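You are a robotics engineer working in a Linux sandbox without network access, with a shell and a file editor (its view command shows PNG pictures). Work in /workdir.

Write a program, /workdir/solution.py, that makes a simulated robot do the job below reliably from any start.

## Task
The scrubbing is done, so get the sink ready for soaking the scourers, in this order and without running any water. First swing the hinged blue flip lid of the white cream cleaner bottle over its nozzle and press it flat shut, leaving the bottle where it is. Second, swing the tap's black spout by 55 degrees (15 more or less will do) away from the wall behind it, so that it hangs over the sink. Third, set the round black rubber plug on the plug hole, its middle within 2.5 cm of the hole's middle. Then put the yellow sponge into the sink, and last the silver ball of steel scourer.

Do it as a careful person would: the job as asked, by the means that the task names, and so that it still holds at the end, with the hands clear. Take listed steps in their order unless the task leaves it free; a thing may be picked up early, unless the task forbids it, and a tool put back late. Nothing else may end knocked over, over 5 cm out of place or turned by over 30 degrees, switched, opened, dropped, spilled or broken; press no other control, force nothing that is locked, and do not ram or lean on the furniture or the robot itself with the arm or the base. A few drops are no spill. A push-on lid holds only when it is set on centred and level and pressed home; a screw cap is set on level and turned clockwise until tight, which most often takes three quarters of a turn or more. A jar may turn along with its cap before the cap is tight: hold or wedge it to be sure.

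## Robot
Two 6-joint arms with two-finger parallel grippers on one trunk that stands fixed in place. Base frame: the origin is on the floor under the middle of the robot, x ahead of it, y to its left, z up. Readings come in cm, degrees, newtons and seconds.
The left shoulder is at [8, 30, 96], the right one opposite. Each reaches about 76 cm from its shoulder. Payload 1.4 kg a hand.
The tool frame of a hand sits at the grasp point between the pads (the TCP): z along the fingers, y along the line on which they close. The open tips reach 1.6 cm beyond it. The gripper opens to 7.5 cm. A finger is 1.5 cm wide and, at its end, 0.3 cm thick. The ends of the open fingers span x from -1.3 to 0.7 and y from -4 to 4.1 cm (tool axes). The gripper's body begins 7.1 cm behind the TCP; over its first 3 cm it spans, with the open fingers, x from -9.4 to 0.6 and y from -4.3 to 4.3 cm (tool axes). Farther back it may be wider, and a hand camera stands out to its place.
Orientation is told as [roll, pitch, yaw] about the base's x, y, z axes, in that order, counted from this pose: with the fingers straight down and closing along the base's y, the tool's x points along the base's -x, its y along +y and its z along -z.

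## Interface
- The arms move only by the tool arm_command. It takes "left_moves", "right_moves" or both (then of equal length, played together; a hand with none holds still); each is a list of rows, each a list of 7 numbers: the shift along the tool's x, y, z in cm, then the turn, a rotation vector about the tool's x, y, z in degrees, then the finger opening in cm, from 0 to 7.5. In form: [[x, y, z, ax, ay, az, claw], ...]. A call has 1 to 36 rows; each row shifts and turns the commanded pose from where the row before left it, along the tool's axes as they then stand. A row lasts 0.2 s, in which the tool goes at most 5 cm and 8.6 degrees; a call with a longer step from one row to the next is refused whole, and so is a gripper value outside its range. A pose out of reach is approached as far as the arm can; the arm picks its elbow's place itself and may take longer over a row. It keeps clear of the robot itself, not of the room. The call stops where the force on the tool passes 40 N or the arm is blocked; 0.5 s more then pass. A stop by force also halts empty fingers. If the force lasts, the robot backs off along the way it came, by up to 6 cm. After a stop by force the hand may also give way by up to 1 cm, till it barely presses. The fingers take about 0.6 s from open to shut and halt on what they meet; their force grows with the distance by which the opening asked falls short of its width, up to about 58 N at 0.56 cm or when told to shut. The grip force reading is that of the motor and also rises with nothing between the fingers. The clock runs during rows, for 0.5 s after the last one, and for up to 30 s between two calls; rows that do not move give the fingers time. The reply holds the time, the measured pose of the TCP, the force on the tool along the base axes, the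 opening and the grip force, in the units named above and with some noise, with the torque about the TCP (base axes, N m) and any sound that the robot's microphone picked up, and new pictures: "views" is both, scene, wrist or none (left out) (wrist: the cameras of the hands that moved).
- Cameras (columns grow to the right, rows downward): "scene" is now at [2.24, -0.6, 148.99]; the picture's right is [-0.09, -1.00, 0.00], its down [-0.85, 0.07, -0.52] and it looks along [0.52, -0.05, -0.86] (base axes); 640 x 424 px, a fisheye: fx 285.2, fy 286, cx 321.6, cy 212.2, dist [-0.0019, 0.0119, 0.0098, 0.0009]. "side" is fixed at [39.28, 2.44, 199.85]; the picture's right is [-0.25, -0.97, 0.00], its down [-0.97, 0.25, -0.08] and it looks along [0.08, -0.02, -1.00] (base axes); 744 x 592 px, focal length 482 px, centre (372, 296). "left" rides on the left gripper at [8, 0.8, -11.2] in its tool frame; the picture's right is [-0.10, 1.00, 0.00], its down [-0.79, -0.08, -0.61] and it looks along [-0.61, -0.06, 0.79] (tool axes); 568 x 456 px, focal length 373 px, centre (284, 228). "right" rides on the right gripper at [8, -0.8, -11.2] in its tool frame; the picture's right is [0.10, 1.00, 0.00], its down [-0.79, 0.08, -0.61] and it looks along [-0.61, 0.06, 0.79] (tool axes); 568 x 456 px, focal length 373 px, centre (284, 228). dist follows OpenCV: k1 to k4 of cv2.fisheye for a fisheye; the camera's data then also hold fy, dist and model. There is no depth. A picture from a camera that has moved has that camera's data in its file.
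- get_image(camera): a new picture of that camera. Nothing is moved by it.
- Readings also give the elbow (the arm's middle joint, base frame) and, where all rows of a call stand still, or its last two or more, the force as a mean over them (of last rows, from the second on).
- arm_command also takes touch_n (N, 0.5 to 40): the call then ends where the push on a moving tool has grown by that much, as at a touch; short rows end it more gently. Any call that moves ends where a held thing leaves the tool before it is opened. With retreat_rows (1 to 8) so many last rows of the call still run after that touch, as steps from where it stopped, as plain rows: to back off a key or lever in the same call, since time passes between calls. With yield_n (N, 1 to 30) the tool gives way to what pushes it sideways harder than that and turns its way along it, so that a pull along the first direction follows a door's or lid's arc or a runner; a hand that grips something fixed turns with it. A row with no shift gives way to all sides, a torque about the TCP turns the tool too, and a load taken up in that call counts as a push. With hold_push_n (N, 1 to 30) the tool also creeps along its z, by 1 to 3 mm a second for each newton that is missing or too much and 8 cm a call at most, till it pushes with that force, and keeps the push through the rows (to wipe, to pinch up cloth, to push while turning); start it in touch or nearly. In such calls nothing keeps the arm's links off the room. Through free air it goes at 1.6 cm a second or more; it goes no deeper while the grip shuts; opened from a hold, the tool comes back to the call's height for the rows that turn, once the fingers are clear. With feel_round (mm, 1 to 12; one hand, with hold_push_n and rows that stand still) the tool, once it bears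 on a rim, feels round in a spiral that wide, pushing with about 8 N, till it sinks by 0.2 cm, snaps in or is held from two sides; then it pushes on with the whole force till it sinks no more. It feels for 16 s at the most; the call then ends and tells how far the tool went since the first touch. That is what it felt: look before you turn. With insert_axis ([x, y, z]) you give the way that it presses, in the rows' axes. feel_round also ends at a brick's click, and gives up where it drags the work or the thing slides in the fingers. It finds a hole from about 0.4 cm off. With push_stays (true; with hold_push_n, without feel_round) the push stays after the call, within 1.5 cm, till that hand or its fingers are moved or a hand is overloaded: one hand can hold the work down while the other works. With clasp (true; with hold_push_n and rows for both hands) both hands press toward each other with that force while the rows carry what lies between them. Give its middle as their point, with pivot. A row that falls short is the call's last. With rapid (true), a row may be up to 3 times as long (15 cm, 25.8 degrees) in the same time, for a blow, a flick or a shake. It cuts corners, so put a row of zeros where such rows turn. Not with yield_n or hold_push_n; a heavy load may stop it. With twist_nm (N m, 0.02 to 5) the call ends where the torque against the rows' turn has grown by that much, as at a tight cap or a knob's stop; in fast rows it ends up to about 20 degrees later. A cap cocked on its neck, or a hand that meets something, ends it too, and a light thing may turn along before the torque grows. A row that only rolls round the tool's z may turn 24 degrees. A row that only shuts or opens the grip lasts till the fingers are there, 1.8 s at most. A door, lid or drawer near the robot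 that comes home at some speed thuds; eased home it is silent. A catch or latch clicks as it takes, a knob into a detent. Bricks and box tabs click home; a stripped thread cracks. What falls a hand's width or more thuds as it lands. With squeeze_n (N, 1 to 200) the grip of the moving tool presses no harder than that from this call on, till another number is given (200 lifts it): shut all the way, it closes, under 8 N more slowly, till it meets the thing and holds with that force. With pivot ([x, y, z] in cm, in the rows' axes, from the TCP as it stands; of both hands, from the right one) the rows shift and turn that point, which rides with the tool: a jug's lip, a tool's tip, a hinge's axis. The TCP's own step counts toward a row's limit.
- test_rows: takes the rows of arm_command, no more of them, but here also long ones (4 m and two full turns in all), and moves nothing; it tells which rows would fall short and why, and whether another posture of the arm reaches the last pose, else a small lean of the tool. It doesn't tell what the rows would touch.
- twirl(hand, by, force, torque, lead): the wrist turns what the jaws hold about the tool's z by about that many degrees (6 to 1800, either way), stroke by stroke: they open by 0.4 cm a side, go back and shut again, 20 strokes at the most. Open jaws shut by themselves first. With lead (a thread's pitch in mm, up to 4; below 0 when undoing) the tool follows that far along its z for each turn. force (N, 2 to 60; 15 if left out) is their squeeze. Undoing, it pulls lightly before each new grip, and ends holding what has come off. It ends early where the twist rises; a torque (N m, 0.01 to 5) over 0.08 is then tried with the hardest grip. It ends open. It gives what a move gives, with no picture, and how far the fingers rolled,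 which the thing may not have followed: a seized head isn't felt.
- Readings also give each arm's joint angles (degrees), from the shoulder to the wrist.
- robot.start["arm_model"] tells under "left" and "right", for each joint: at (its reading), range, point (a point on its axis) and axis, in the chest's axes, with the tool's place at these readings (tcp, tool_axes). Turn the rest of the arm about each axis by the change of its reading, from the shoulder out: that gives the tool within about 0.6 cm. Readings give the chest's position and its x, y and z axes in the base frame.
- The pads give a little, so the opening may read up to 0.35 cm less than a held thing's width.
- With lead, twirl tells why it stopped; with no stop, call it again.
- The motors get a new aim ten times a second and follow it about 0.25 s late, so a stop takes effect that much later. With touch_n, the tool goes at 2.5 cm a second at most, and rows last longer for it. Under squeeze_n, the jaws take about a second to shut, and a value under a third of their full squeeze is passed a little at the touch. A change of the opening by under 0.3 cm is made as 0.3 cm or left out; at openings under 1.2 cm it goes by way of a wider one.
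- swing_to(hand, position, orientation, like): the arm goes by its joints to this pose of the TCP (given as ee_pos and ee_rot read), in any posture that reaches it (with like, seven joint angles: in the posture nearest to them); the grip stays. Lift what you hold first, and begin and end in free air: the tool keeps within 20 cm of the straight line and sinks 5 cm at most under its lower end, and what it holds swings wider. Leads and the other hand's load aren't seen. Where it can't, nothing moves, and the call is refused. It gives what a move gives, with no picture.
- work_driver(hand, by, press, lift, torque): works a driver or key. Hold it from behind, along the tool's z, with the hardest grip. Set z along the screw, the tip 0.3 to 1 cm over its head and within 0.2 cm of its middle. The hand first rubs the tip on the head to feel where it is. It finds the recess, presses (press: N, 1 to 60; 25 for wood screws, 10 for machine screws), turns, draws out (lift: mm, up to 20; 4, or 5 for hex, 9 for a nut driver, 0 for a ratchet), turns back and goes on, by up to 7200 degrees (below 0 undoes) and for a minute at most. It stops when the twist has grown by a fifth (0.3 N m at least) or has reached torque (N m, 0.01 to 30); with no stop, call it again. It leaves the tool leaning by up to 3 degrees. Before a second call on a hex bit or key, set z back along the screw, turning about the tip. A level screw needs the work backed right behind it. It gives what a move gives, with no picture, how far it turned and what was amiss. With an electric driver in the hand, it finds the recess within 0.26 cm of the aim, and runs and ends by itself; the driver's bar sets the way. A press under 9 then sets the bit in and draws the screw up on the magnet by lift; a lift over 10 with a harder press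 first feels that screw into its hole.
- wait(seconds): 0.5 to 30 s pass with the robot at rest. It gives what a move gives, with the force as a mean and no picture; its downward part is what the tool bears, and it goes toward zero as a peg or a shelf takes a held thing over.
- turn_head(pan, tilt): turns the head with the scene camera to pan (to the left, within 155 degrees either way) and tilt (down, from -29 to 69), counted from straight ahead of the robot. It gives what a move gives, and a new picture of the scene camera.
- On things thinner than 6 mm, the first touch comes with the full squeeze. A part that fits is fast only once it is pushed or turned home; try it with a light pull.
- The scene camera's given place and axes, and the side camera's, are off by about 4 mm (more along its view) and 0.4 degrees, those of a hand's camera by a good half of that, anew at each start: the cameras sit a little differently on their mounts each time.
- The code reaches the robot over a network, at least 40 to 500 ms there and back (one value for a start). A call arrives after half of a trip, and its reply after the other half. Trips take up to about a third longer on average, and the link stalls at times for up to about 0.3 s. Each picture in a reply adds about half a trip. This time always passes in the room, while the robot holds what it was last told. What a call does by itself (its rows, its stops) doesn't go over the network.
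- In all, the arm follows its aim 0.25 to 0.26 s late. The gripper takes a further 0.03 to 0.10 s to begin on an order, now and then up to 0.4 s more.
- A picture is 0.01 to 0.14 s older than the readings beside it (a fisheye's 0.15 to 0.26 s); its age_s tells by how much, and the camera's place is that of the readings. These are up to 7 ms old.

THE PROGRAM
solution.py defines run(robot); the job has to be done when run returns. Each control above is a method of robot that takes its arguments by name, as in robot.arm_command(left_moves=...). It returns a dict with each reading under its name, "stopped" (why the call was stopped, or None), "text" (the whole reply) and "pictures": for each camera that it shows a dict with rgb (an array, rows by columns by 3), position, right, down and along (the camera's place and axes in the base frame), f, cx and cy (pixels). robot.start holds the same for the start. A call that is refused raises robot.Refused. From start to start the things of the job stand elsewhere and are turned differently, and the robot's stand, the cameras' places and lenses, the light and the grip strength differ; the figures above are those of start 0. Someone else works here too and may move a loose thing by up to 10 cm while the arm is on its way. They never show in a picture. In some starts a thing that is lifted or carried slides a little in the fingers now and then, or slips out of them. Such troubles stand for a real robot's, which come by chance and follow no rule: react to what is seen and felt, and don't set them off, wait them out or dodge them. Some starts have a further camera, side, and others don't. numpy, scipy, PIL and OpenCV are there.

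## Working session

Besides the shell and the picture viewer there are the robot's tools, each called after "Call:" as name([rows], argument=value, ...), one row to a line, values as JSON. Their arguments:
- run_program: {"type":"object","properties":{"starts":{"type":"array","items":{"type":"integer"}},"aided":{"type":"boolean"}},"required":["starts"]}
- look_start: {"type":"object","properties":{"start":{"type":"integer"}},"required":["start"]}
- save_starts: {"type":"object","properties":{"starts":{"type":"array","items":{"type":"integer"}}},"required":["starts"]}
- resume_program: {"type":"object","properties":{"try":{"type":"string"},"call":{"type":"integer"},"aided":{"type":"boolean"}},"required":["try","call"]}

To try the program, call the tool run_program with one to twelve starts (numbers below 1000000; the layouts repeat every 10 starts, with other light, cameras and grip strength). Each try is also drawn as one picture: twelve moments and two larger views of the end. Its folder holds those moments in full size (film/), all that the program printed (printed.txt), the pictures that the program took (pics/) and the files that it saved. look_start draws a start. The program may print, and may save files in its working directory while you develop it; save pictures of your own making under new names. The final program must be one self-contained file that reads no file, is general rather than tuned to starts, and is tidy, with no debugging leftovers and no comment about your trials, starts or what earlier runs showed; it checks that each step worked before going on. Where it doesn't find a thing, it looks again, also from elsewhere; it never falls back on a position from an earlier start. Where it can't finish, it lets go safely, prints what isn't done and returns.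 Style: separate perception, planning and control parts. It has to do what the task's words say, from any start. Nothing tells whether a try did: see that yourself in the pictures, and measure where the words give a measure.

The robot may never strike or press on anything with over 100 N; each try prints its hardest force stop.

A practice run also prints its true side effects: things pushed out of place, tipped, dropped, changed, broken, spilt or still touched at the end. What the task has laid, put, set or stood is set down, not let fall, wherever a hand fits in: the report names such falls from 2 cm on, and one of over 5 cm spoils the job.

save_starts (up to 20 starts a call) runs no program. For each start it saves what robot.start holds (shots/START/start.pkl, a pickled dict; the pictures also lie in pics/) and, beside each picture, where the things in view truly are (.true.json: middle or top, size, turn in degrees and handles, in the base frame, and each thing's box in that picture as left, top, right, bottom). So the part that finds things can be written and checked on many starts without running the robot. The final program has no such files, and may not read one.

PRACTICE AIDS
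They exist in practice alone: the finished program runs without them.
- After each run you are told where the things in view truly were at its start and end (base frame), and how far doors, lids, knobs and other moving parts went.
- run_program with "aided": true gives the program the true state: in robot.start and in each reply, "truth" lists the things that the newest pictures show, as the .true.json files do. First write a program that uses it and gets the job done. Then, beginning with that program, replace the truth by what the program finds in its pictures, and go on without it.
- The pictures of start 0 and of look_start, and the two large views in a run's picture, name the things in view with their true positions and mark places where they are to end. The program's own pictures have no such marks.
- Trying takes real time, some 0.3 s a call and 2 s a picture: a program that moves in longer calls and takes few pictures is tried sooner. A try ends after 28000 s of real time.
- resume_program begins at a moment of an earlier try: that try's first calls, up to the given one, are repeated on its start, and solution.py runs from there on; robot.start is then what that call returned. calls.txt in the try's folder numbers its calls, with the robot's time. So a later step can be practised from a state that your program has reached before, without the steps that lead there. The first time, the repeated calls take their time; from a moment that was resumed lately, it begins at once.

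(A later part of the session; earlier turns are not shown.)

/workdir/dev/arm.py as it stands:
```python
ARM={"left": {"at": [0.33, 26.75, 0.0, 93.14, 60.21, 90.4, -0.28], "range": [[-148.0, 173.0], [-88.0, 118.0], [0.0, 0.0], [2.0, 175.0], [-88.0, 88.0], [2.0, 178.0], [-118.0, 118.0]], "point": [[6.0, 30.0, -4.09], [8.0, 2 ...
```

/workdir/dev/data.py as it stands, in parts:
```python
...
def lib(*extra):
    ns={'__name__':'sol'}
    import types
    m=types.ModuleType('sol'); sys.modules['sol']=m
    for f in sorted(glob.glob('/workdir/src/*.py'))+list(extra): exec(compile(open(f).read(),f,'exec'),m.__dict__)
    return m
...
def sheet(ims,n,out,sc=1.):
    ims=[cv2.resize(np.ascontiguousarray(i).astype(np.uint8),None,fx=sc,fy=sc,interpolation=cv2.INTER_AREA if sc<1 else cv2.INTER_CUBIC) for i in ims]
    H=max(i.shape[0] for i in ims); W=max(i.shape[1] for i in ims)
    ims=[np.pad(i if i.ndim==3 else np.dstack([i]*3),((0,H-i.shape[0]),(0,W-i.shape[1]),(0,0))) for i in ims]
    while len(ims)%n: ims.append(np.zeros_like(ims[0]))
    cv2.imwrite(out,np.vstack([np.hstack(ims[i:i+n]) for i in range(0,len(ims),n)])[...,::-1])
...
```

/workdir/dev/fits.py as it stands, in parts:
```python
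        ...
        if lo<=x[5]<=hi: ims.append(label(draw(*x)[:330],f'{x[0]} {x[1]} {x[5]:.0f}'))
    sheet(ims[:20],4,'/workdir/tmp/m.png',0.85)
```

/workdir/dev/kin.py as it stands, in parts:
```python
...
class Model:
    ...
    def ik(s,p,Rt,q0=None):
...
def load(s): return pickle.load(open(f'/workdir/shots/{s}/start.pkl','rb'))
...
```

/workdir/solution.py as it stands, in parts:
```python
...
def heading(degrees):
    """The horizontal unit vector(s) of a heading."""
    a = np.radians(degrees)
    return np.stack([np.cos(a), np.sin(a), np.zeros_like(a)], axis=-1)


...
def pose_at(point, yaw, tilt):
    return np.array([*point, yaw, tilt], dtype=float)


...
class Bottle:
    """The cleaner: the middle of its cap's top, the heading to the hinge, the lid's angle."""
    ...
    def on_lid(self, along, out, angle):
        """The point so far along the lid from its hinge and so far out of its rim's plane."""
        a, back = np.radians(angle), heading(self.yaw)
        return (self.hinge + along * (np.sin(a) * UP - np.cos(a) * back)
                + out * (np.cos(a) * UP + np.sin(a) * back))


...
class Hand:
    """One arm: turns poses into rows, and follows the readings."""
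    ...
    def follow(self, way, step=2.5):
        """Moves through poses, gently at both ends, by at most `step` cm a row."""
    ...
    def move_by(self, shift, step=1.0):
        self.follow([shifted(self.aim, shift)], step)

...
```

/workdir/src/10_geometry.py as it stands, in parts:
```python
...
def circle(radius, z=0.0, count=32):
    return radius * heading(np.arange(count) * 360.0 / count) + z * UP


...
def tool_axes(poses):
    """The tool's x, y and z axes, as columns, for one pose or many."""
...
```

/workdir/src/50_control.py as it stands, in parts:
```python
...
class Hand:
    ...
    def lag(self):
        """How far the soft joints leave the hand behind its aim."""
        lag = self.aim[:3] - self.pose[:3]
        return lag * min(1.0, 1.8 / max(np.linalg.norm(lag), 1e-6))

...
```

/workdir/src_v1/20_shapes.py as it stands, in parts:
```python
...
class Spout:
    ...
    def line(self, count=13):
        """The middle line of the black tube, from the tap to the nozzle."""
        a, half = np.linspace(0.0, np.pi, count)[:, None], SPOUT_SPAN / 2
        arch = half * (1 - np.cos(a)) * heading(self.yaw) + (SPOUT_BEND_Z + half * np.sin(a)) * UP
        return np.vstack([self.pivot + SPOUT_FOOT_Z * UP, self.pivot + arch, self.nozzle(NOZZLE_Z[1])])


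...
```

Call:
resume_program(try="runs/009_start3", call=23, aided=true)

```text
start 3: the program crashed; ended at 46 s after 0 calls; force stops 0; side effects: cream cleaner lid is still touched; picture: runs/010_start3/film.png
truly, at the start (base frame, cm): cream cleaner flip lid middle [49.8, 16.5, 108.2], turned to 120.0 degrees (shut 0.0, open 150.0); tap spout middle [82.8, -22.4, 110.6], turned to 55.0 degrees (shut -100.0, open 60.0); sink plug middle [47.3, -2.0, 87.5], turned 106.0 degrees; plug hole top [61.5, -28.8, 71.8], turned -90.0 degrees; sponge middle [63.3, 3.6, 88.0]; sink top [63.8, -28.8, 72.4], turned -90.0 degrees; steel scourer middle [42.5, 4.5, 87.7]; oven knob middle [33.7, 32.5, 79.0], turned to 0.0 degrees (shut 0.0, open 240.0); small burner cap middle [50.5, 39.9, 86.4], turned -90.0 degrees; pan support middle [50.5, 39.9, 86.2], turned -90.0 degrees; cream cleaner middle [46.5, 16.5, 96.3], turned -90.0 degrees; sponge cloth middle [63.1, 2.6, 86.5], its own corners [[57.5, 11.7, 86.2], [56.9, -6.2, 86.2], [57.7, -6.0, 86.6], [58.3, 11.8, 86.6]], 53% lying open; pan support middle [76.0, 39.9, 86.2], turned -90.0 degrees; belly pot middle [76.0, 39.9, 92.7], turned -138.0 degrees; pot lid middle [76.0, 39.9, 99.5], turned -90.0 degrees; right sink cupboard door middle [37.3, -34.8, 46.4], turned to 0.0 degrees (shut 0.0, open 88.0)
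truly, at the end (base frame, cm): cream cleaner flip lid middle [44.7, 16.6, 108.0], turned to 26.9 degrees (shut 0.0, open 150.0); tap spout middle [82.8, -22.4, 110.6], turned to 55.0 degrees (shut -100.0, open 60.0); sink plug middle [47.3, -2.0, 87.5], turned 106.0 degrees; plug hole top [61.5, -28.8, 71.8], turned -90.0 degrees; sponge middle [63.3, 3.6, 88.0]; sink top [63.8, -28.8, 72.4], turned -90.0 degrees; steel scourer middle [42.5, 4.5, 87.7]; cream cleaner middle [45.5, 16.5, 96.4], turned -90.0 degrees; small burner cap middle [50.5, 39.9, 86.4], turned -90.0 degrees; pan support middle [50.5, 39.9, 86.2], turned -90.0 degrees; sponge cloth middle [63.1, 2.6, 86.5], its own corners [[57.5, 11.7, 86.2], [56.9, -6.2, 86.2], [57.7, -6.0, 86.6], [58.3, 11.8, 86.6]], 53% lying open; oven knob middle [33.7, 32.5, 79.0], turned to 0.0 degrees (shut 0.0, open 240.0); back right ring knob middle [33.7, 56.5, 79.0], turned to 0.0 degrees (shut 0.0, open 160.0); front right ring knob middle [33.7, 64.0, 79.0], turned to 0.0 degrees (shut 0.0, open 160.0); pot lid middle [76.0, 39.9, 99.5], turned -90.0 degrees; large burner cap middle [50.5, 70.9, 86.4], turned -90.0 degrees
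truly, parts that move: cream cleaner flip lid turns from 0 (shut) to 150 (open) degrees: 120 at the start, 26.9 to 120 on the way, 26.9 at the end; tap spout turns from -100 (shut) to 60 (open) degrees: 55 at the start, 55 to 55 on the way, 55 at the end; oven knob turns from 0 (shut) to 240 (open) degrees: 0 at the start, 0 to 0 on the way, 0 at the end; right sink cupboard door turns from 0 (shut) to 88 (open) degrees: 0 at the start, 0 to 0 on the way, 0 at the end; tap lever turns from 0 (shut) to 30 (open) degrees: 0 at the start, 0 to 0 on the way, 0 at the end; tap heat knob turns from 0 (shut) to 95 (open) degrees: -0 at the start, -0 to -0 on the way, -0 at the end; back right ring knob turns from 0 (shut) to 160 (open) degrees: 0 at the start, 0 to 0 on the way, 0 at the end; front right ring knob turns from 0 (shut) to 160 (open) degrees: 0 at the start, 0 to 0 on the way, 0 at the end
Traceback (most recent call last):
  File "solution.py", line 1498, in <module>
    ARM={"left": {"at": [0.33, 26.75, 0.0, 93.14, 60.21, 90.4, -0.28], "range": [[-148.0, 173.0], [-88.0, 118.0], [0.0, 0.0], [2.0, 175.0], [-88.0, 88.0], [2.0, 178.0], [-118.0, 118.0]], "point": [[6.0, 30.0, -4.09], [8.0, 29.99, 0.0], [8.0, 29.99, 0.0], [19.88, 29.92, 23.58], [44.11, 29.78, 16.57], [48.05, 29.76, 9.16], [44.09, 29.81, 5.64]], "axis": [[0.0, 0.0, -1.0], [0.0057, 1.0, 0.0], [0.0, 0.0, 0.0], [0.0057, 1.0, 0.0], [0.0057, 1.0, 0.0], [1.0, -0.0057, -0.0017], [0.0016, -0.007, 1.0]], "slides": [false, false, false, false, false, false, false], "tcp": [39.67, 29.95, -7.45], "tool_axes": [[-0.9999, 0.0105, 0.0017], [0.0105, 0.9999, 0.007], [-0.0016, 0.007, -1.0]]}, "right": {"at": [-0.28, 26.75, 0.0, 93.28, 59.69, 90.41, -0.24], "range": [[-148.0, 173.0], [-88.0, 118.0], [0.0, 0.0], [2.0, 175.0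], [-88.0, 88.0], [2.0, 178.0], [-118.0, 118.0]], "point": [[6.0, -30.0, -4.09], [8.0, -30.01, 0.0], [8.0, -30.01, 0.0], [19.88, -30.06, 23.57], [44.1, -30.18, 16.51], [48.08, -30.2, 9.13], [44.15, -30.21, 5.58]], "axis": [[0.0, 0.0, 1.0], [0.0049, 1.0, 0.0], [0.0, 0.0, 0.0], [0.0049, 1.0, 0.0], [0.0049, 1.0, 0.0], [-1.0, 0.0049, -0.0049], [0.0048, -0.0073, -1.0]], "slides": [false, false, false, false, false, false, false], "tcp": [39.81, -30.3, -7.54], "tool_axes": [[-1.0, 0.0007, -0.0048], [0.0007, 1.0, -0.0073], [0.0048, -0.0073, -1.0]]}}
                                                                                                                                                                                                                                                                                                                                                                                                                                                                                                                              ^^^^^
NameError: name 'false' is not defined. Did you mean: 'False'?
```

```bash
cd /workdir && sed -i 's/false/False/g' dev/arm.py && cat > dev/r1.py <<'E'


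def run(robot):
    np.set_printoptions(precision=2, suppress=True)
    def show(tag):
        r = robot.get_image(camera='right')
        print(tag, h.pose, h.lag, [(x['now'], x['pivot']) for x in r['truth'] if 'flip' in x['name']], h.clicked)
    robot.start['arm_model'] = robot.start.get('arm_model') or ARM
    h = Hand(robot, 'right'); h.opening = 0.0
    h.aim[:3] += [-0.16, 0.18, 0.03]
    b = Bottle(np.array([45.72, 16.59, 108.13]), 2, 115)
    show('a')
    for angle in np.linspace(115, 0, 13):
        h.follow([pose_at(b.on_lid(ALONG, 1.8, angle) - 0.5 * heading(86), 86, 82)], 0.5); show(f'{angle:.0f}')
    for i in range(3):
        h.move_by([0, 0, -0.3]); show(f'b{i}')
ALONG = 2.2
E
cat src/*.py dev/arm.py dev/r1.py > solution.py
```

```text
(no output)
```

Call:
resume_program(try="runs/009_start3", call=22, aided=true)

```text
start 3: the program ran to its end; ended at 58 s after 33 calls; force stops 0; side effects: cream cleaner lid is still touched; picture: runs/011_start3/film.png
truly, at the start (base frame, cm): cream cleaner flip lid middle [49.8, 16.5, 108.2], turned to 120.0 degrees (shut 0.0, open 150.0); tap spout middle [82.8, -22.4, 110.6], turned to 55.0 degrees (shut -100.0, open 60.0); sink plug middle [47.3, -2.0, 87.5], turned 106.0 degrees; plug hole top [61.5, -28.8, 71.8], turned -90.0 degrees; sponge middle [63.3, 3.6, 88.0]; sink top [63.8, -28.8, 72.4], turned -90.0 degrees; steel scourer middle [42.5, 4.5, 87.7]; oven knob middle [33.7, 32.5, 79.0], turned to 0.0 degrees (shut 0.0, open 240.0); small burner cap middle [50.5, 39.9, 86.4], turned -90.0 degrees; pan support middle [50.5, 39.9, 86.2], turned -90.0 degrees; cream cleaner middle [46.5, 16.5, 96.3], turned -90.0 degrees; sponge cloth middle [63.1, 2.6, 86.5], its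 own corners [[57.5, 11.7, 86.2], [56.9, -6.2, 86.2], [57.7, -6.0, 86.6], [58.3, 11.8, 86.6]], 53% lying open; pan support middle [76.0, 39.9, 86.2], turned -90.0 degrees; belly pot middle [76.0, 39.9, 92.7], turned -138.0 degrees; pot lid middle [76.0, 39.9, 99.5], turned -90.0 degrees; right sink cupboard door middle [37.3, -34.8, 46.4], turned to 0.0 degrees (shut 0.0, open 88.0)
truly, at the end (base frame, cm): cream cleaner flip lid middle [46.5, 16.5, 107.0], turned to -0.0 degrees (shut 0.0, open 150.0); tap spout middle [82.8, -22.4, 110.6], turned to 55.0 degrees (shut -100.0, open 60.0); sink plug middle [47.3, -2.0, 87.5], turned 106.0 degrees; plug hole top [61.5, -28.8, 71.8], turned -90.0 degrees; sponge middle [63.3, 3.6, 88.0]; sink top [63.8, -28.8, 72.4], turned -90.0 degrees; steel scourer middle [42.5, 4.5, 87.7]; cream cleaner middle [46.5, 16.5, 96.3], turned -90.0 degrees; small burner cap middle [50.5, 39.9, 86.4], turned -90.0 degrees; pan support middle [50.5, 39.9, 86.2], turned -90.0 degrees; sponge cloth middle [63.1, 2.6, 86.5], its own corners [[57.5, 11.7, 86.2], [56.9, -6.2, 86.2], [57.7, -6.0, 86.6], [58.3, 11.8, 86.6]], 53% lying open; oven knob middle [33.7, 32.5, 79.0], turned to 0.0 degrees (shut 0.0, open 240.0); back right ring knob middle [33.7, 56.5, 79.0], turned to 0.0 degrees (shut 0.0, open 160.0); front right ring knob middle [33.7, 64.0, 79.0], turned to 0.0 degrees (shut 0.0, open 160.0); pot lid middle [76.0, 39.9, 99.5], turned -90.0 degrees; large burner cap middle [50.5, 70.9, 86.4], turned -90.0 degrees
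truly, parts that move: cream cleaner flip lid turns from 0 (shut) to 150 (open) degrees: 120 at the start, -0 to 120 on the way, -0 at the end; tap spout turns from -100 (shut) to 60 (open) degrees: 55 at the start, 55 to 55 on the way, 55 at the end; oven knob turns from 0 (shut) to 240 (open) degrees: 0 at the start, 0 to 0 on the way, 0 at the end; right sink cupboard door turns from 0 (shut) to 88 (open) degrees: 0 at the start, 0 to 0 on the way, 0 at the end; tap lever turns from 0 (shut) to 30 (open) degrees: 0 at the start, 0 to 0 on the way, 0 at the end; tap heat knob turns from 0 (shut) to 95 (open) degrees: -0 at the start, -0 to -0 on the way, -0 at the end; back right ring knob turns from 0 (shut) to 160 (open) degrees: 0 at the start, 0 to 0 on the way, 0 at the end; front right ring knob turns from 0 (shut) to 160 (open) degrees: 0 at the start, 0 to 0 on the way, 0 at the end
a [ 52.85  16.26 108.53  86.02  82.01] [-0.16  0.18  0.03] [(120.0, [48.5, 16.5, 106.6])] False
115 [ 50.74  16.16 108.5   85.96  81.41] [-0.5   0.09  0.86] [(115.2, [48.5, 16.5, 106.7])] False
105 [ 50.49  16.23 108.85  85.95  81.53] [-0.49  0.01  0.92] [(109.4, [48.5, 16.5, 106.7])] False
96 [ 50.23  16.22 109.36  85.86  81.61] [-0.53  0.01  0.78] [(104.1, [48.5, 16.5, 106.7])] False
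86 [ 49.84  16.22 109.73  85.86  81.62] [-0.5  -0.    0.71] [(96.1, [48.5, 16.5, 106.7])] False
77 [ 49.46  16.16 109.92  85.85  81.43] [-0.53  0.04  0.77] [(87.7, [48.5, 16.5, 106.7])] False
67 [ 49.02  16.09 110.08  85.74  81.33] [-0.54  0.1   0.78] [(74.2, [48.5, 16.5, 106.7])] False
58 [ 48.6   16.06 110.31  85.66  81.42] [-0.58  0.11  0.64] [(57.4, [48.5, 16.5, 106.7])] False
48 [ 48.09  16.03 110.42  85.57  81.61] [-0.54  0.13  0.55] [(36.2, [48.5, 16.5, 106.7])] False
38 [ 47.73  16.   110.5   85.49  81.8 ] [-0.66  0.14  0.41] [(23.2, [48.5, 16.5, 106.7])] False
29 [ 47.11  16.07 110.39  85.79  81.8 ] [-0.49  0.05  0.38] [(-0.0, [48.5, 16.5, 106.6])] True
19 [ 46.58  16.14 110.39  86.09  82.  ] [-0.38 -0.03  0.16] [(-0.0, [48.5, 16.5, 106.7])] True
10 [ 46.16  16.16 110.37  86.11  82.3 ] [-0.34 -0.06 -0.1 ] [(-0.0, [48.5, 16.5, 106.6])] True
0 [ 45.86  16.25 110.34  86.24  82.63] [-0.37 -0.17 -0.41] [(-0.0, [48.5, 16.5, 106.6])] True
b0 [ 45.89  16.27 110.32  86.26  82.96] [-0.4  -0.19 -0.69] [(-0.0, [48.5, 16.5, 106.6])] True
b1 [ 45.86  16.25 110.32  86.28  83.33] [-0.37 -0.17 -0.99] [(-0.0, [48.5, 16.5, 106.6])] True
b2 [ 45.84  16.22 110.27  86.19  83.59] [-0.35 -0.14 -1.24] [(-0.0, [48.5, 16.5, 106.6])] True
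```

```bash
cd /workdir && cat dev/kin.py | head -70; cat > dev/r2.py <<'E'


def run(robot):
    import pickle
    D = []
    h = Hand(robot, 'right')
    rd = h._read
    def read(reply):
        rd(reply); D.append((h.aim.copy(), h.pose.copy(), h.axes.copy(), np.array(reply['right_joint angles'])))
    h._read = read
    rng = np.random.default_rng(1)
    h.follow([pose_at([38, -30, 104], 0, 45)])
    for base in ([45, 0, 112, 60, 80], [52, -8, 99, 30, 45], [40, -8, 97, 40, 22], [55, -26, 97, 10, 40]):
        base = np.array(base, float)
        h.follow([base])
        for i in range(22):
            d = rng.normal(size=3); d *= rng.choice([0.3, 0.8, 1.5, 3]) / np.linalg.norm(d)
            if np.linalg.norm(h.aim[:3] + d - base[:3]) > 3.5: d = -d
            if np.linalg.norm(h.aim[:3] + d - base[:3]) > 4.5: d = base[:3] - h.aim[:3]
            h.move_by(d, 0.8)
    pickle.dump((robot.start['arm_model'], D), open('lag.pkl', 'wb'))
E
cat src/*.py dev/r2.py > solution.py
```

```text
import numpy as np, pickle, json, glob
from scipy.spatial.transform import Rotation as Rot
R0=np.diag([-1.,1,-1])
def rpy2R(r): return Rot.from_euler('xyz',r,degrees=True).as_matrix()@R0
def R2rpy(R): return Rot.from_matrix(R@R0.T).as_euler('xyz',degrees=True)
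def rot(ax,deg):
    ax=np.asarray(ax,float); return Rot.from_rotvec(ax/np.linalg.norm(ax)*np.radians(deg)).as_matrix()
J=[0,1,3,4,5,6]
class Model:
    def __init__(s,m,chest=(0,0,96)):
        s.at=np.array(m['at'])[J]; s.rng=np.array(m['range'])[J]
        s.pt=np.array(m['point'])[J]+chest; s.ax=np.array(m['axis'])[J]
        s.tcp=np.array(m['tcp'])+chest; s.R=np.array(m['tool_axes']).T
    def fk(s,q,full=False):
        R=np.eye(3); t=np.zeros(3); P=[];A=[]
        for i in range(6):
            P.append(R@s.pt[i]+t); A.append(R@s.ax[i])
            Ri=rot(s.ax[i],q[i]-s.at[i]); t=t+R@(s.pt[i]-Ri@s.pt[i]); R=R@Ri
        if full: return R@s.tcp+t,R@s.R,np.array(P),np.array(A)
        return R@s.tcp+t,R@s.R
    def ik(s,p,Rt,q0=None):
        q=np.array(s.at if q0 is None else q0,float)
        for it in range(100):
            x,R,P,A=s.fk(q,True)
            e=np.r_[p-x,20*Rot.from_matrix(Rt@R.T).as_rotvec()]
            if np.linalg.norm(e)<0.01: break
            Jm=np.vstack([np.cross(A,x-P).T,20*A.T])
            dq=np.degrees(Jm.T@np.linalg.solve(Jm@Jm.T+0.5*np.eye(6),e))
            dq*=min(1,15/np.abs(dq).max())
            q=np.clip(q+dq,s.rng[:,0],s.rng[:,1])
        return q,np.linalg.norm(e)
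def load(s): return pickle.load(open(f'/workdir/shots/{s}/start.pkl','rb'))
def truth(s):
    T={}
    for f in sorted(glob.glob(f'/workdir/shots/{s}/pics/*.true.json')):
        for t in json.load(open(f))['things']: T.setdefault(t['name'],t)
    return T
def ray(c,uv):
    uv=np.atleast_2d(np.array(uv,float))
    x=(uv[:,0]-c['cx'])/c['f']; y=(uv[:,1]-c['cy'])/c.get('fy',c['f'])
    if c.get('model')=='fisheye':
        td=np.hypot(x,y); th=td.copy(); k=c['dist']
        for _ in range(10): th=td/(1+k[0]*th**2+k[1]*th**4+k[2]*th**6+k[3]*th**8)
        sc=np.sin(th)/np.maximum(td,1e-9); d=np.c_[x*sc,y*sc,np.cos(th)]
    else: d=np.c_[x,y,np.ones_like(x)]
    d=d@np.array([c['right'],c['down'],c['along']])
    return d/np.linalg.norm(d,axis=1)[:,None]
def proj(c,P):
    d=(np.atleast_2d(P)-c['position'])@np.array([c['right'],c['down'],c['along']]).T
    if c.get('model')=='fisheye':
        r=np.hypot(d[:,0],d[:,1]); th=np.arctan2(r,d[:,2]); k=c['dist']
        sc=th*(1+k[0]*th**2+k[1]*th**4+k[2]*th**6+k[3]*th**8)/np.maximum(r,1e-9)
    else: sc=1/d[:,2]
    return np.c_[c['cx']+c['f']*d[:,0]*sc,c['cy']+c.get('fy',c['f'])*d[:,1]*sc]
def onz(c,uv,z):
    d=ray(c,uv); p=np.array(c['position']); return p+d*((z-p[2])/d[:,2])[:,None]
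def tri(obs):
    A=np.zeros((3,3)); b=np.zeros(3)
    for p,d in obs:
        M=np.eye(3)-np.outer(d,d); A+=M; b+=M@p
    return np.linalg.solve(A,b)
```

Call:
run_program(starts=[3,5], aided=true)

```text
start 3: the program ran to its end; ended at 139 s after 93 calls; force stops 0; side effects: none; picture: runs/012_start3/film.png
truly, at the start (base frame, cm): cream cleaner flip lid middle [49.8, 16.5, 108.2], turned to 120.0 degrees (shut 0.0, open 150.0); tap spout middle [82.8, -22.4, 110.6], turned to 55.0 degrees (shut -100.0, open 60.0); sink plug middle [47.3, -2.0, 87.5], turned 106.0 degrees; plug hole top [61.5, -28.8, 71.8], turned -90.0 degrees; sponge middle [63.3, 3.6, 88.0]; sink top [63.8, -28.8, 72.4], turned -90.0 degrees; steel scourer middle [42.5, 4.5, 87.7]; oven knob middle [33.7, 32.5, 79.0], turned to 0.0 degrees (shut 0.0, open 240.0); small burner cap middle [50.5, 39.9, 86.4], turned -90.0 degrees; pan support middle [50.5, 39.9, 86.2], turned -90.0 degrees; cream cleaner middle [46.5, 16.5, 96.3], turned -90.0 degrees; sponge cloth middle [63.1, 2.6, 86.5], its own corners [[57.5, 11.7, 86.2], [56.9, -6.2, 86.2], [57.7, -6.0, 86.6], [58.3, 11.8, 86.6]], 53% lying open; pan support middle [76.0, 39.9, 86.2], turned -90.0 degrees; belly pot middle [76.0, 39.9, 92.7], turned -138.0 degrees; pot lid middle [76.0, 39.9, 99.5], turned -90.0 degrees; right sink cupboard door middle [37.3, -34.8, 46.4], turned to 0.0 degrees (shut 0.0, open 88.0)
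truly, at the end (base frame, cm): cream cleaner flip lid middle [49.8, 16.5, 108.2], turned to 120.0 degrees (shut 0.0, open 150.0); tap spout middle [82.8, -22.4, 110.6], turned to 55.0 degrees (shut -100.0, open 60.0); sink plug middle [47.3, -2.0, 87.5], turned 106.0 degrees; plug hole top [61.5, -28.8, 71.8], turned -90.0 degrees; sponge middle [63.3, 3.6, 88.0]; sink top [63.8, -28.8, 72.4], turned -90.0 degrees; steel scourer middle [42.5, 4.5, 87.7]; oven knob middle [33.7, 32.5, 79.0], turned to 0.0 degrees (shut 0.0, open 240.0); small burner cap middle [50.5, 39.9, 86.4], turned -90.0 degrees; pan support middle [50.5, 39.9, 86.2], turned -90.0 degrees; cream cleaner middle [46.5, 16.5, 96.3], turned -90.0 degrees; tap lever middle [79.9, -15.3, 96.1], turned to 0.0 degrees (shut 0.0, open 30.0); tap heat knob middle [79.7, -11.0, 92.6], turned to -0.0 degrees (shut 0.0, open 95.0); sponge cloth middle [63.1, 2.6, 86.5], its own corners [[57.5, 11.7, 86.2], [56.9, -6.2, 86.2], [57.7, -6.0, 86.6], [58.3, 11.8, 86.6]], 53% lying open; dish spray bottle middle [87.9, -28.1, 96.4], turned -90.0 degrees; dish spray trigger middle [87.9, -25.0, 102.7], turned to -0.0 degrees (shut 0.0, open 20.0)
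truly, parts that move: cream cleaner flip lid turns from 0 (shut) to 150 (open) degrees: 120 at the start, 120 to 120 on the way, 120 at the end; tap spout turns from -100 (shut) to 60 (open) degrees: 55 at the start, 55 to 55 on the way, 55 at the end; oven knob turns from 0 (shut) to 240 (open) degrees: 0 at the start, 0 to 0 on the way, 0 at the end; right sink cupboard door turns from 0 (shut) to 88 (open) degrees: 0 at the start, 0 to 0 on the way, 0 at the end; tap lever turns from 0 (shut) to 30 (open) degrees: 0 at the start, 0 to 0 on the way, 0 at the end; tap heat knob turns from 0 (shut) to 95 (open) degrees: -0 at the start, -0 to -0 on the way, -0 at the end; dish spray trigger turns from 0 (shut) to 20 (open) degrees: -0 at the start, -0 to -0 on the way, -0 at the end; hand soap pump slides from 0 (shut) to 11 (open) mm: -0 at the start, -0 to -0 on the way, -0 at the end

start 5: the program ran to its end; ended at 146 s after 93 calls; force stops 0; side effects: none; picture: runs/012_start5/film.png
truly, at the start (base frame, cm): cream cleaner flip lid middle [49.8, 16.5, 108.2], turned to 120.0 degrees (shut 0.0, open 150.0); tap spout middle [82.8, -22.4, 110.6], turned to 55.0 degrees (shut -100.0, open 60.0); sink plug middle [52.0, 0.7, 87.5], turned -143.0 degrees; plug hole top [61.5, -28.8, 71.8], turned -90.0 degrees; sponge middle [63.3, 3.6, 88.0]; sink top [63.8, -28.8, 72.4], turned -90.0 degrees; steel scourer middle [42.5, 4.5, 87.7]; oven knob middle [33.7, 32.5, 79.0], turned to 0.0 degrees (shut 0.0, open 240.0); small burner cap middle [50.5, 39.9, 86.4], turned -90.0 degrees; pan support middle [50.5, 39.9, 86.2], turned -90.0 degrees; cream cleaner middle [46.5, 16.5, 96.3], turned -90.0 degrees; sponge cloth middle [63.1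, 2.6, 86.5], its own corners [[57.5, 11.7, 86.2], [56.9, -6.2, 86.2], [57.7, -6.0, 86.6], [58.3, 11.8, 86.6]], 53% lying open; pan support middle [76.0, 39.9, 86.2], turned -90.0 degrees; belly pot middle [76.0, 39.9, 92.7], turned -138.0 degrees; pot lid middle [76.0, 39.9, 99.5], turned -90.0 degrees; right sink cupboard door middle [37.3, -34.8, 46.4], turned to 0.0 degrees (shut 0.0, open 88.0)
truly, at the end (base frame, cm): cream cleaner flip lid middle [49.8, 16.5, 108.2], turned to 120.0 degrees (shut 0.0, open 150.0); tap spout middle [82.8, -22.4, 110.6], turned to 55.0 degrees (shut -100.0, open 60.0); sink plug middle [52.0, 0.7, 87.5], turned -143.0 degrees; plug hole top [61.5, -28.8, 71.8], turned -90.0 degrees; sponge middle [63.3, 3.6, 88.0]; sink top [63.8, -28.8, 72.4], turned -90.0 degrees; steel scourer middle [42.5, 4.5, 87.7]; oven knob middle [33.7, 32.5, 79.0], turned to 0.0 degrees (shut 0.0, open 240.0); small burner cap middle [50.5, 39.9, 86.4], turned -90.0 degrees; pan support middle [50.5, 39.9, 86.2], turned -90.0 degrees; cream cleaner middle [46.5, 16.5, 96.3], turned -90.0 degrees; tap lever middle [79.9, -15.3, 96.1], turned to 0.0 degrees (shut 0.0, open 30.0); tap heat knob middle [79.7, -11.0, 92.6], turned to -0.0 degrees (shut 0.0, open 95.0); sponge cloth middle [63.1, 2.6, 86.5], its own corners [[57.5, 11.7, 86.2], [56.9, -6.2, 86.2], [57.7, -6.0, 86.6], [58.3, 11.8, 86.6]], 53% lying open; dish spray trigger middle [87.9, -25.0, 102.7], turned to -0.0 degrees (shut 0.0, open 20.0); dish spray bottle middle [87.9, -28.1, 96.4], turned -90.0 degrees
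truly, parts that move: cream cleaner flip lid turns from 0 (shut) to 150 (open) degrees: 120 at the start, 120 to 120 on the way, 120 at the end; tap spout turns from -100 (shut) to 60 (open) degrees: 55 at the start, 55 to 55 on the way, 55 at the end; oven knob turns from 0 (shut) to 240 (open) degrees: 0 at the start, 0 to 0 on the way, 0 at the end; right sink cupboard door turns from 0 (shut) to 88 (open) degrees: 0 at the start, 0 to 0 on the way, 0 at the end; tap heat knob turns from 0 (shut) to 95 (open) degrees: -0 at the start, -0 to -0 on the way, -0 at the end; tap lever turns from 0 (shut) to 30 (open) degrees: 0 at the start, 0 to 0 on the way, 0 at the end; dish spray trigger turns from 0 (shut) to 20 (open) degrees: -0 at the start, -0 to -0 on the way, -0 at the end; hand soap pump slides from 0 (shut) to 11 (open) mm: -0 at the start, -0 to -0 on the way, -0 at the end
```

```bash
cd /workdir && cat > dev/l1.py <<'E'
import sys; sys.path.insert(0,'dev')
from data import *
import kin
S=lib()
import matplotlib; matplotlib.use('Agg'); import matplotlib.pyplot as plt
fig,ax=plt.subplots(4,6,figsize=(20,11))
for k,s in enumerate((3,5)):
    m,D=pickle.load(open(f'runs/012_start{s}/lag.pkl','rb')); M=kin.Model(m['right'])
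    QA=[];QM=[];QR=[]
    for aim,pose,axes,j in D:
        q=j[kin.J]; QR.append(q)
        QM.append(M.ik(pose[:3],axes,q)[0]); QA.append(M.ik(aim[:3],S.tool_axes(aim),q)[0])
    QA,QM,QR=map(np.array,(QA,QM,QR)); print(np.abs(QM-QR).mean(0))
    L=QA-QM
    for i in range(6):
        ax[2*k,i].plot(np.clip(np.diff(QA[:,i]),-5,5)+L[:-1,i],L[1:,i],'.'); ax[2*k,i].grid()
        ax[2*k+1,i].plot(L[:,i],'.-'); ax[2*k+1,i].grid()
plt.tight_layout(); plt.savefig('tmp/m.png',dpi=80)
E
python dev/l1.py
```

```text
Traceback (most recent call last):
  File "/workdir/dev/l1.py", line 5, in <module>
    import matplotlib; matplotlib.use('Agg'); import matplotlib.pyplot as plt
    ^^^^^^^^^^^^^^^^^
ModuleNotFoundError: No module named 'matplotlib'
```

View /workdir/tmp/m.png

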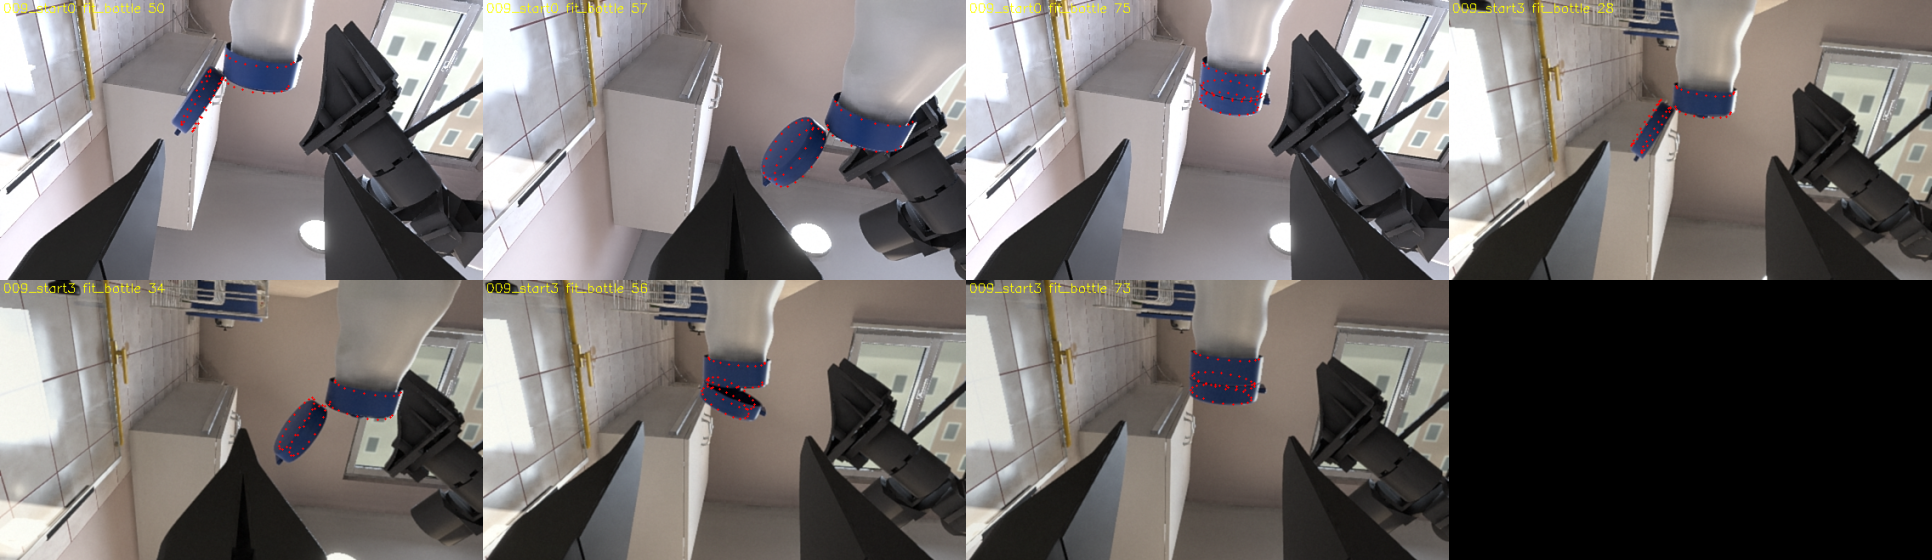

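```bash
cd /workdir && cat > dev/l1.py <<'E'
import sys; sys.path.insert(0,'dev')
from data import *
import kin
S=lib()
def plot(x,y,xr,yr,t):
    im=np.full((260,320,3),255,np.uint8)
    X=lambda v:int(160+v/xr*155); Y=lambda v:int(130-v/yr*125)
    for v in np.arange(-10,11): cv2.line(im,(X(v),0),(X(v),260),(220,220,220)); cv2.line(im,(0,Y(v/2)),(320,Y(v/2)),(220,220,220))
    cv2.line(im,(160,0),(160,260),(0,0,0)); cv2.line(im,(0,130),(320,130),(0,0,0))
    for i,(a,b) in enumerate(zip(x,y)): cv2.circle(im,(X(a),Y(b)),2,[(255,0,0),(0,150,0),(0,0,255),(200,0,200),(0,0,0)][min(i//23,4)],-1)
    cv2.putText(im,t,(3,14),0,0.5,(0,0,0)); return im
ims=[]
for k,s in enumerate((3,5)):
    m,D=pickle.load(open(f'runs/012_start{s}/lag.pkl','rb')); M=kin.Model(m['right'])
    QA=[];QM=[];QR=[]
    for aim,pose,axes,j in D:
        q=j[kin.J]; QR.append(q)
        QM.append(M.ik(pose[:3],axes,q)[0]); QA.append(M.ik(aim[:3],S.tool_axes(aim),q)[0])
    QA,QM,QR=map(np.array,(QA,QM,QR)); print(np.abs(QM-QR).mean(0))
    L=QA-QM
    for i in range(6): ims.append(plot(np.clip(np.diff(QA[:,i])+L[:-1,i],-5.8,5.8),L[1:,i],6,2,f'start {s} joint {i}'))
sheet(ims,6,'tmp/m.png')
E
python dev/l1.py
```

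```text
[0.03 0.04 0.04 0.05 0.04 0.03]
[0.03 0.03 0.06 0.05 0.04 0.03]
```

View /workdir/tmp/m.png

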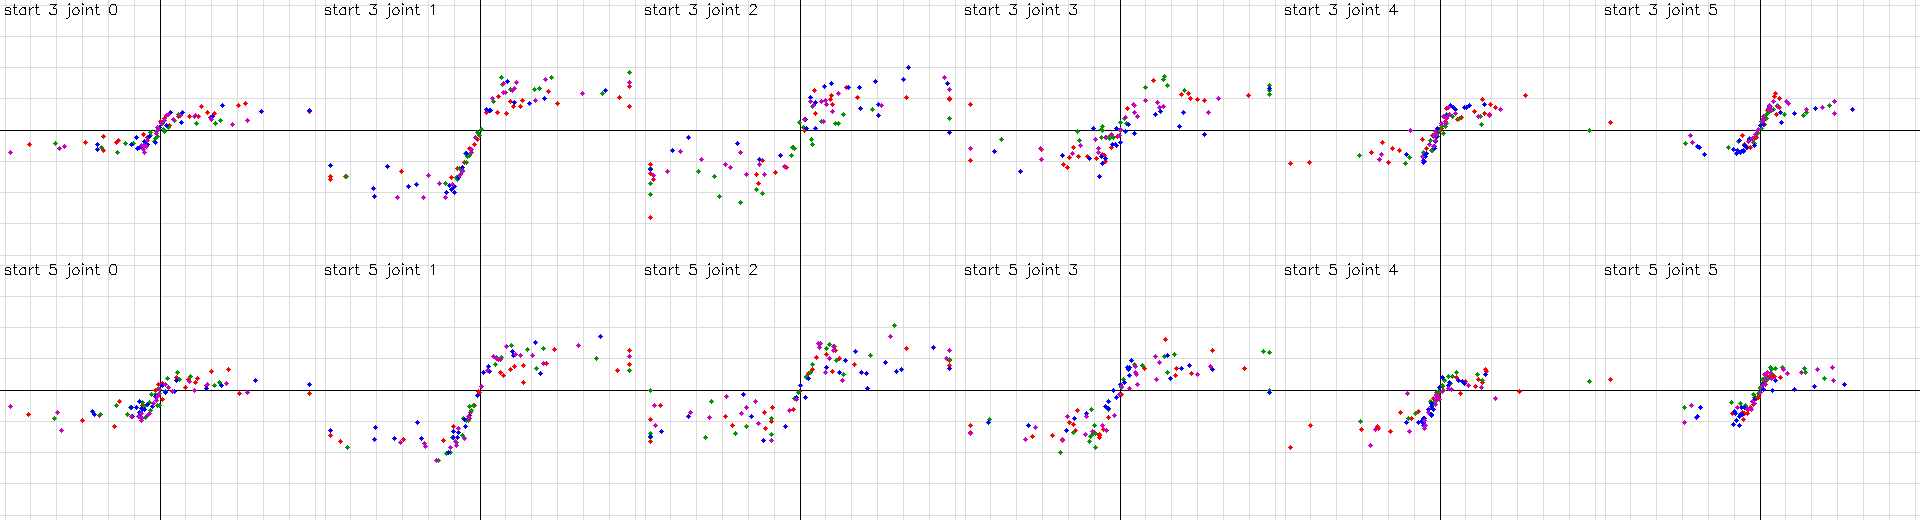

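```bash
cd /workdir && grep -n "fit_sponge" -A14 runs/009_start0/printed.txt | cut -c1-170 | head -40; python dev/fits.py '009*' fit_sponge,fit_scourer,fit_plug 150,400
```

```text
135:  [272] fit_sponge -> [58.62  8.62 85.79] yaw -0 q=[0.94]
136-[276] right [53.83  3.86 90.2  30.64 46.  ] lag [ 0.3   0.02 -0.66] gap 6.97 grip 0.1 F [-3.2, -2.5, 0.9]  
137-[278] right [53.97  3.77 89.87 30.52 46.6 ] lag [ 0.09 -0.15 -0.84] gap 6.97 grip 0.0 F [1.0, 0.4, 1.5]  
138:  [278] fit_sponge -> [58.9   8.45 85.97] yaw 1 q=[0.9]
139-[280] right [54.12  3.31 89.61 30.42 46.3 ] lag [ 0.1  -0.1  -0.58] gap 6.97 grip 0.1 F [2.5, 3.3, 0.6]  
140-[282] right [54.12  3.3  89.6  30.42 46.3 ] lag [ 0.12 -0.04 -0.31] gap 6.97 grip 0.0 F [-2.0, -1.5, -1.1]  
141-[284] right [55.98  4.52 88.48 30.39 46.8 ] lag [ 0.16 -0.08 -0.72] gap 6.97 grip 0.1 F [-5.4, -4.2, -0.1]  
142-[285] right [55.96  4.52 88.06 30.32 46.5 ] lag [ 0.23 -0.11 -0.7 ] gap 6.97 grip 0.1 F [-4.9, -2.7, 0.8]  
143:  [285] fit_sponge -> [59.25  8.73 86.06] yaw 1 q=[0.88]
144-[292] right [56.19  4.52 88.15 30.7  46.6 ] lag [ 0.   -0.11 -0.79] gap 1.99 grip 8.7 F [-0.5, -1.8, 1.4]  
145-[294] right [56.19  4.52 88.15 30.7  46.6 ] lag [ 0.   -0.11 -0.79] gap 1.99 grip 9.1 F [-1.8, -0.7, 2.0]  
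146-[297] right [55.99  4.41 91.06 30.76 44.5 ] lag [ 0.2 -0.   1.3] gap 1.99 grip 9.0 F [0.0, -0.2, -2.8]  
147-  [297] plan_place -> (array([ 67.09, -14.05,  72.3 ]), 29.635059834520618, 45) q=[]
148-[304] right [ 62.3  -18.56  78.38  29.97  44.7 ] lag [ 0.35  0.17 -0.34] gap 1.99 grip 8.3 F [-6.2, -1.0, 1.6]  
149-[306] right [ 62.62 -18.33  75.53  29.97  44.8 ] lag [ 0.38  0.1  -0.33] gap 1.99 grip 9.2 F [-5.0, -0.8, 2.6]  
150-[309] right [ 62.85 -18.32  74.09  29.93  45.2 ] lag [ 0.18  0.03 -0.58] gap 1.99 grip 8.6 F [-4.5, -1.4, 1.7]  
151-[311] right [ 62.86 -18.32  74.05  29.93  45.2 ] lag [ 0.17  0.03 -0.54] gap 7.02 grip 0.0 F [-2.8, -0.7, 2.0]  
152-[314] right [ 59.44 -20.26  78.15  29.53  45.  ] lag [-0.09 -0.13  0.4 ] gap 7.02 grip 0.1 F [4.7, 1.6, -3.0]  
153-[320] right [ 34.81 -33.83 107.86  -7.39  59.6 ] lag [-0.1  -0.21  0.14] gap 7.02 grip 0.1 F [1.7, 1.7, 1.1]  
154-  [320] find_plug -> [ 58.69 -23.26  72.3 ] yaw 0 q=[]
155-  [320] find_sponge -> [ 67.04 -13.28  72.7 ] yaw -2 q=[0.79, 0.78]
156-  [320] find_scourer -> [38.05 10.57 86.  ] yaw 0 q=[]
157-  [320] find_plug -> [ 58.69 -23.26  72.3 ] yaw 0 q=[]
```

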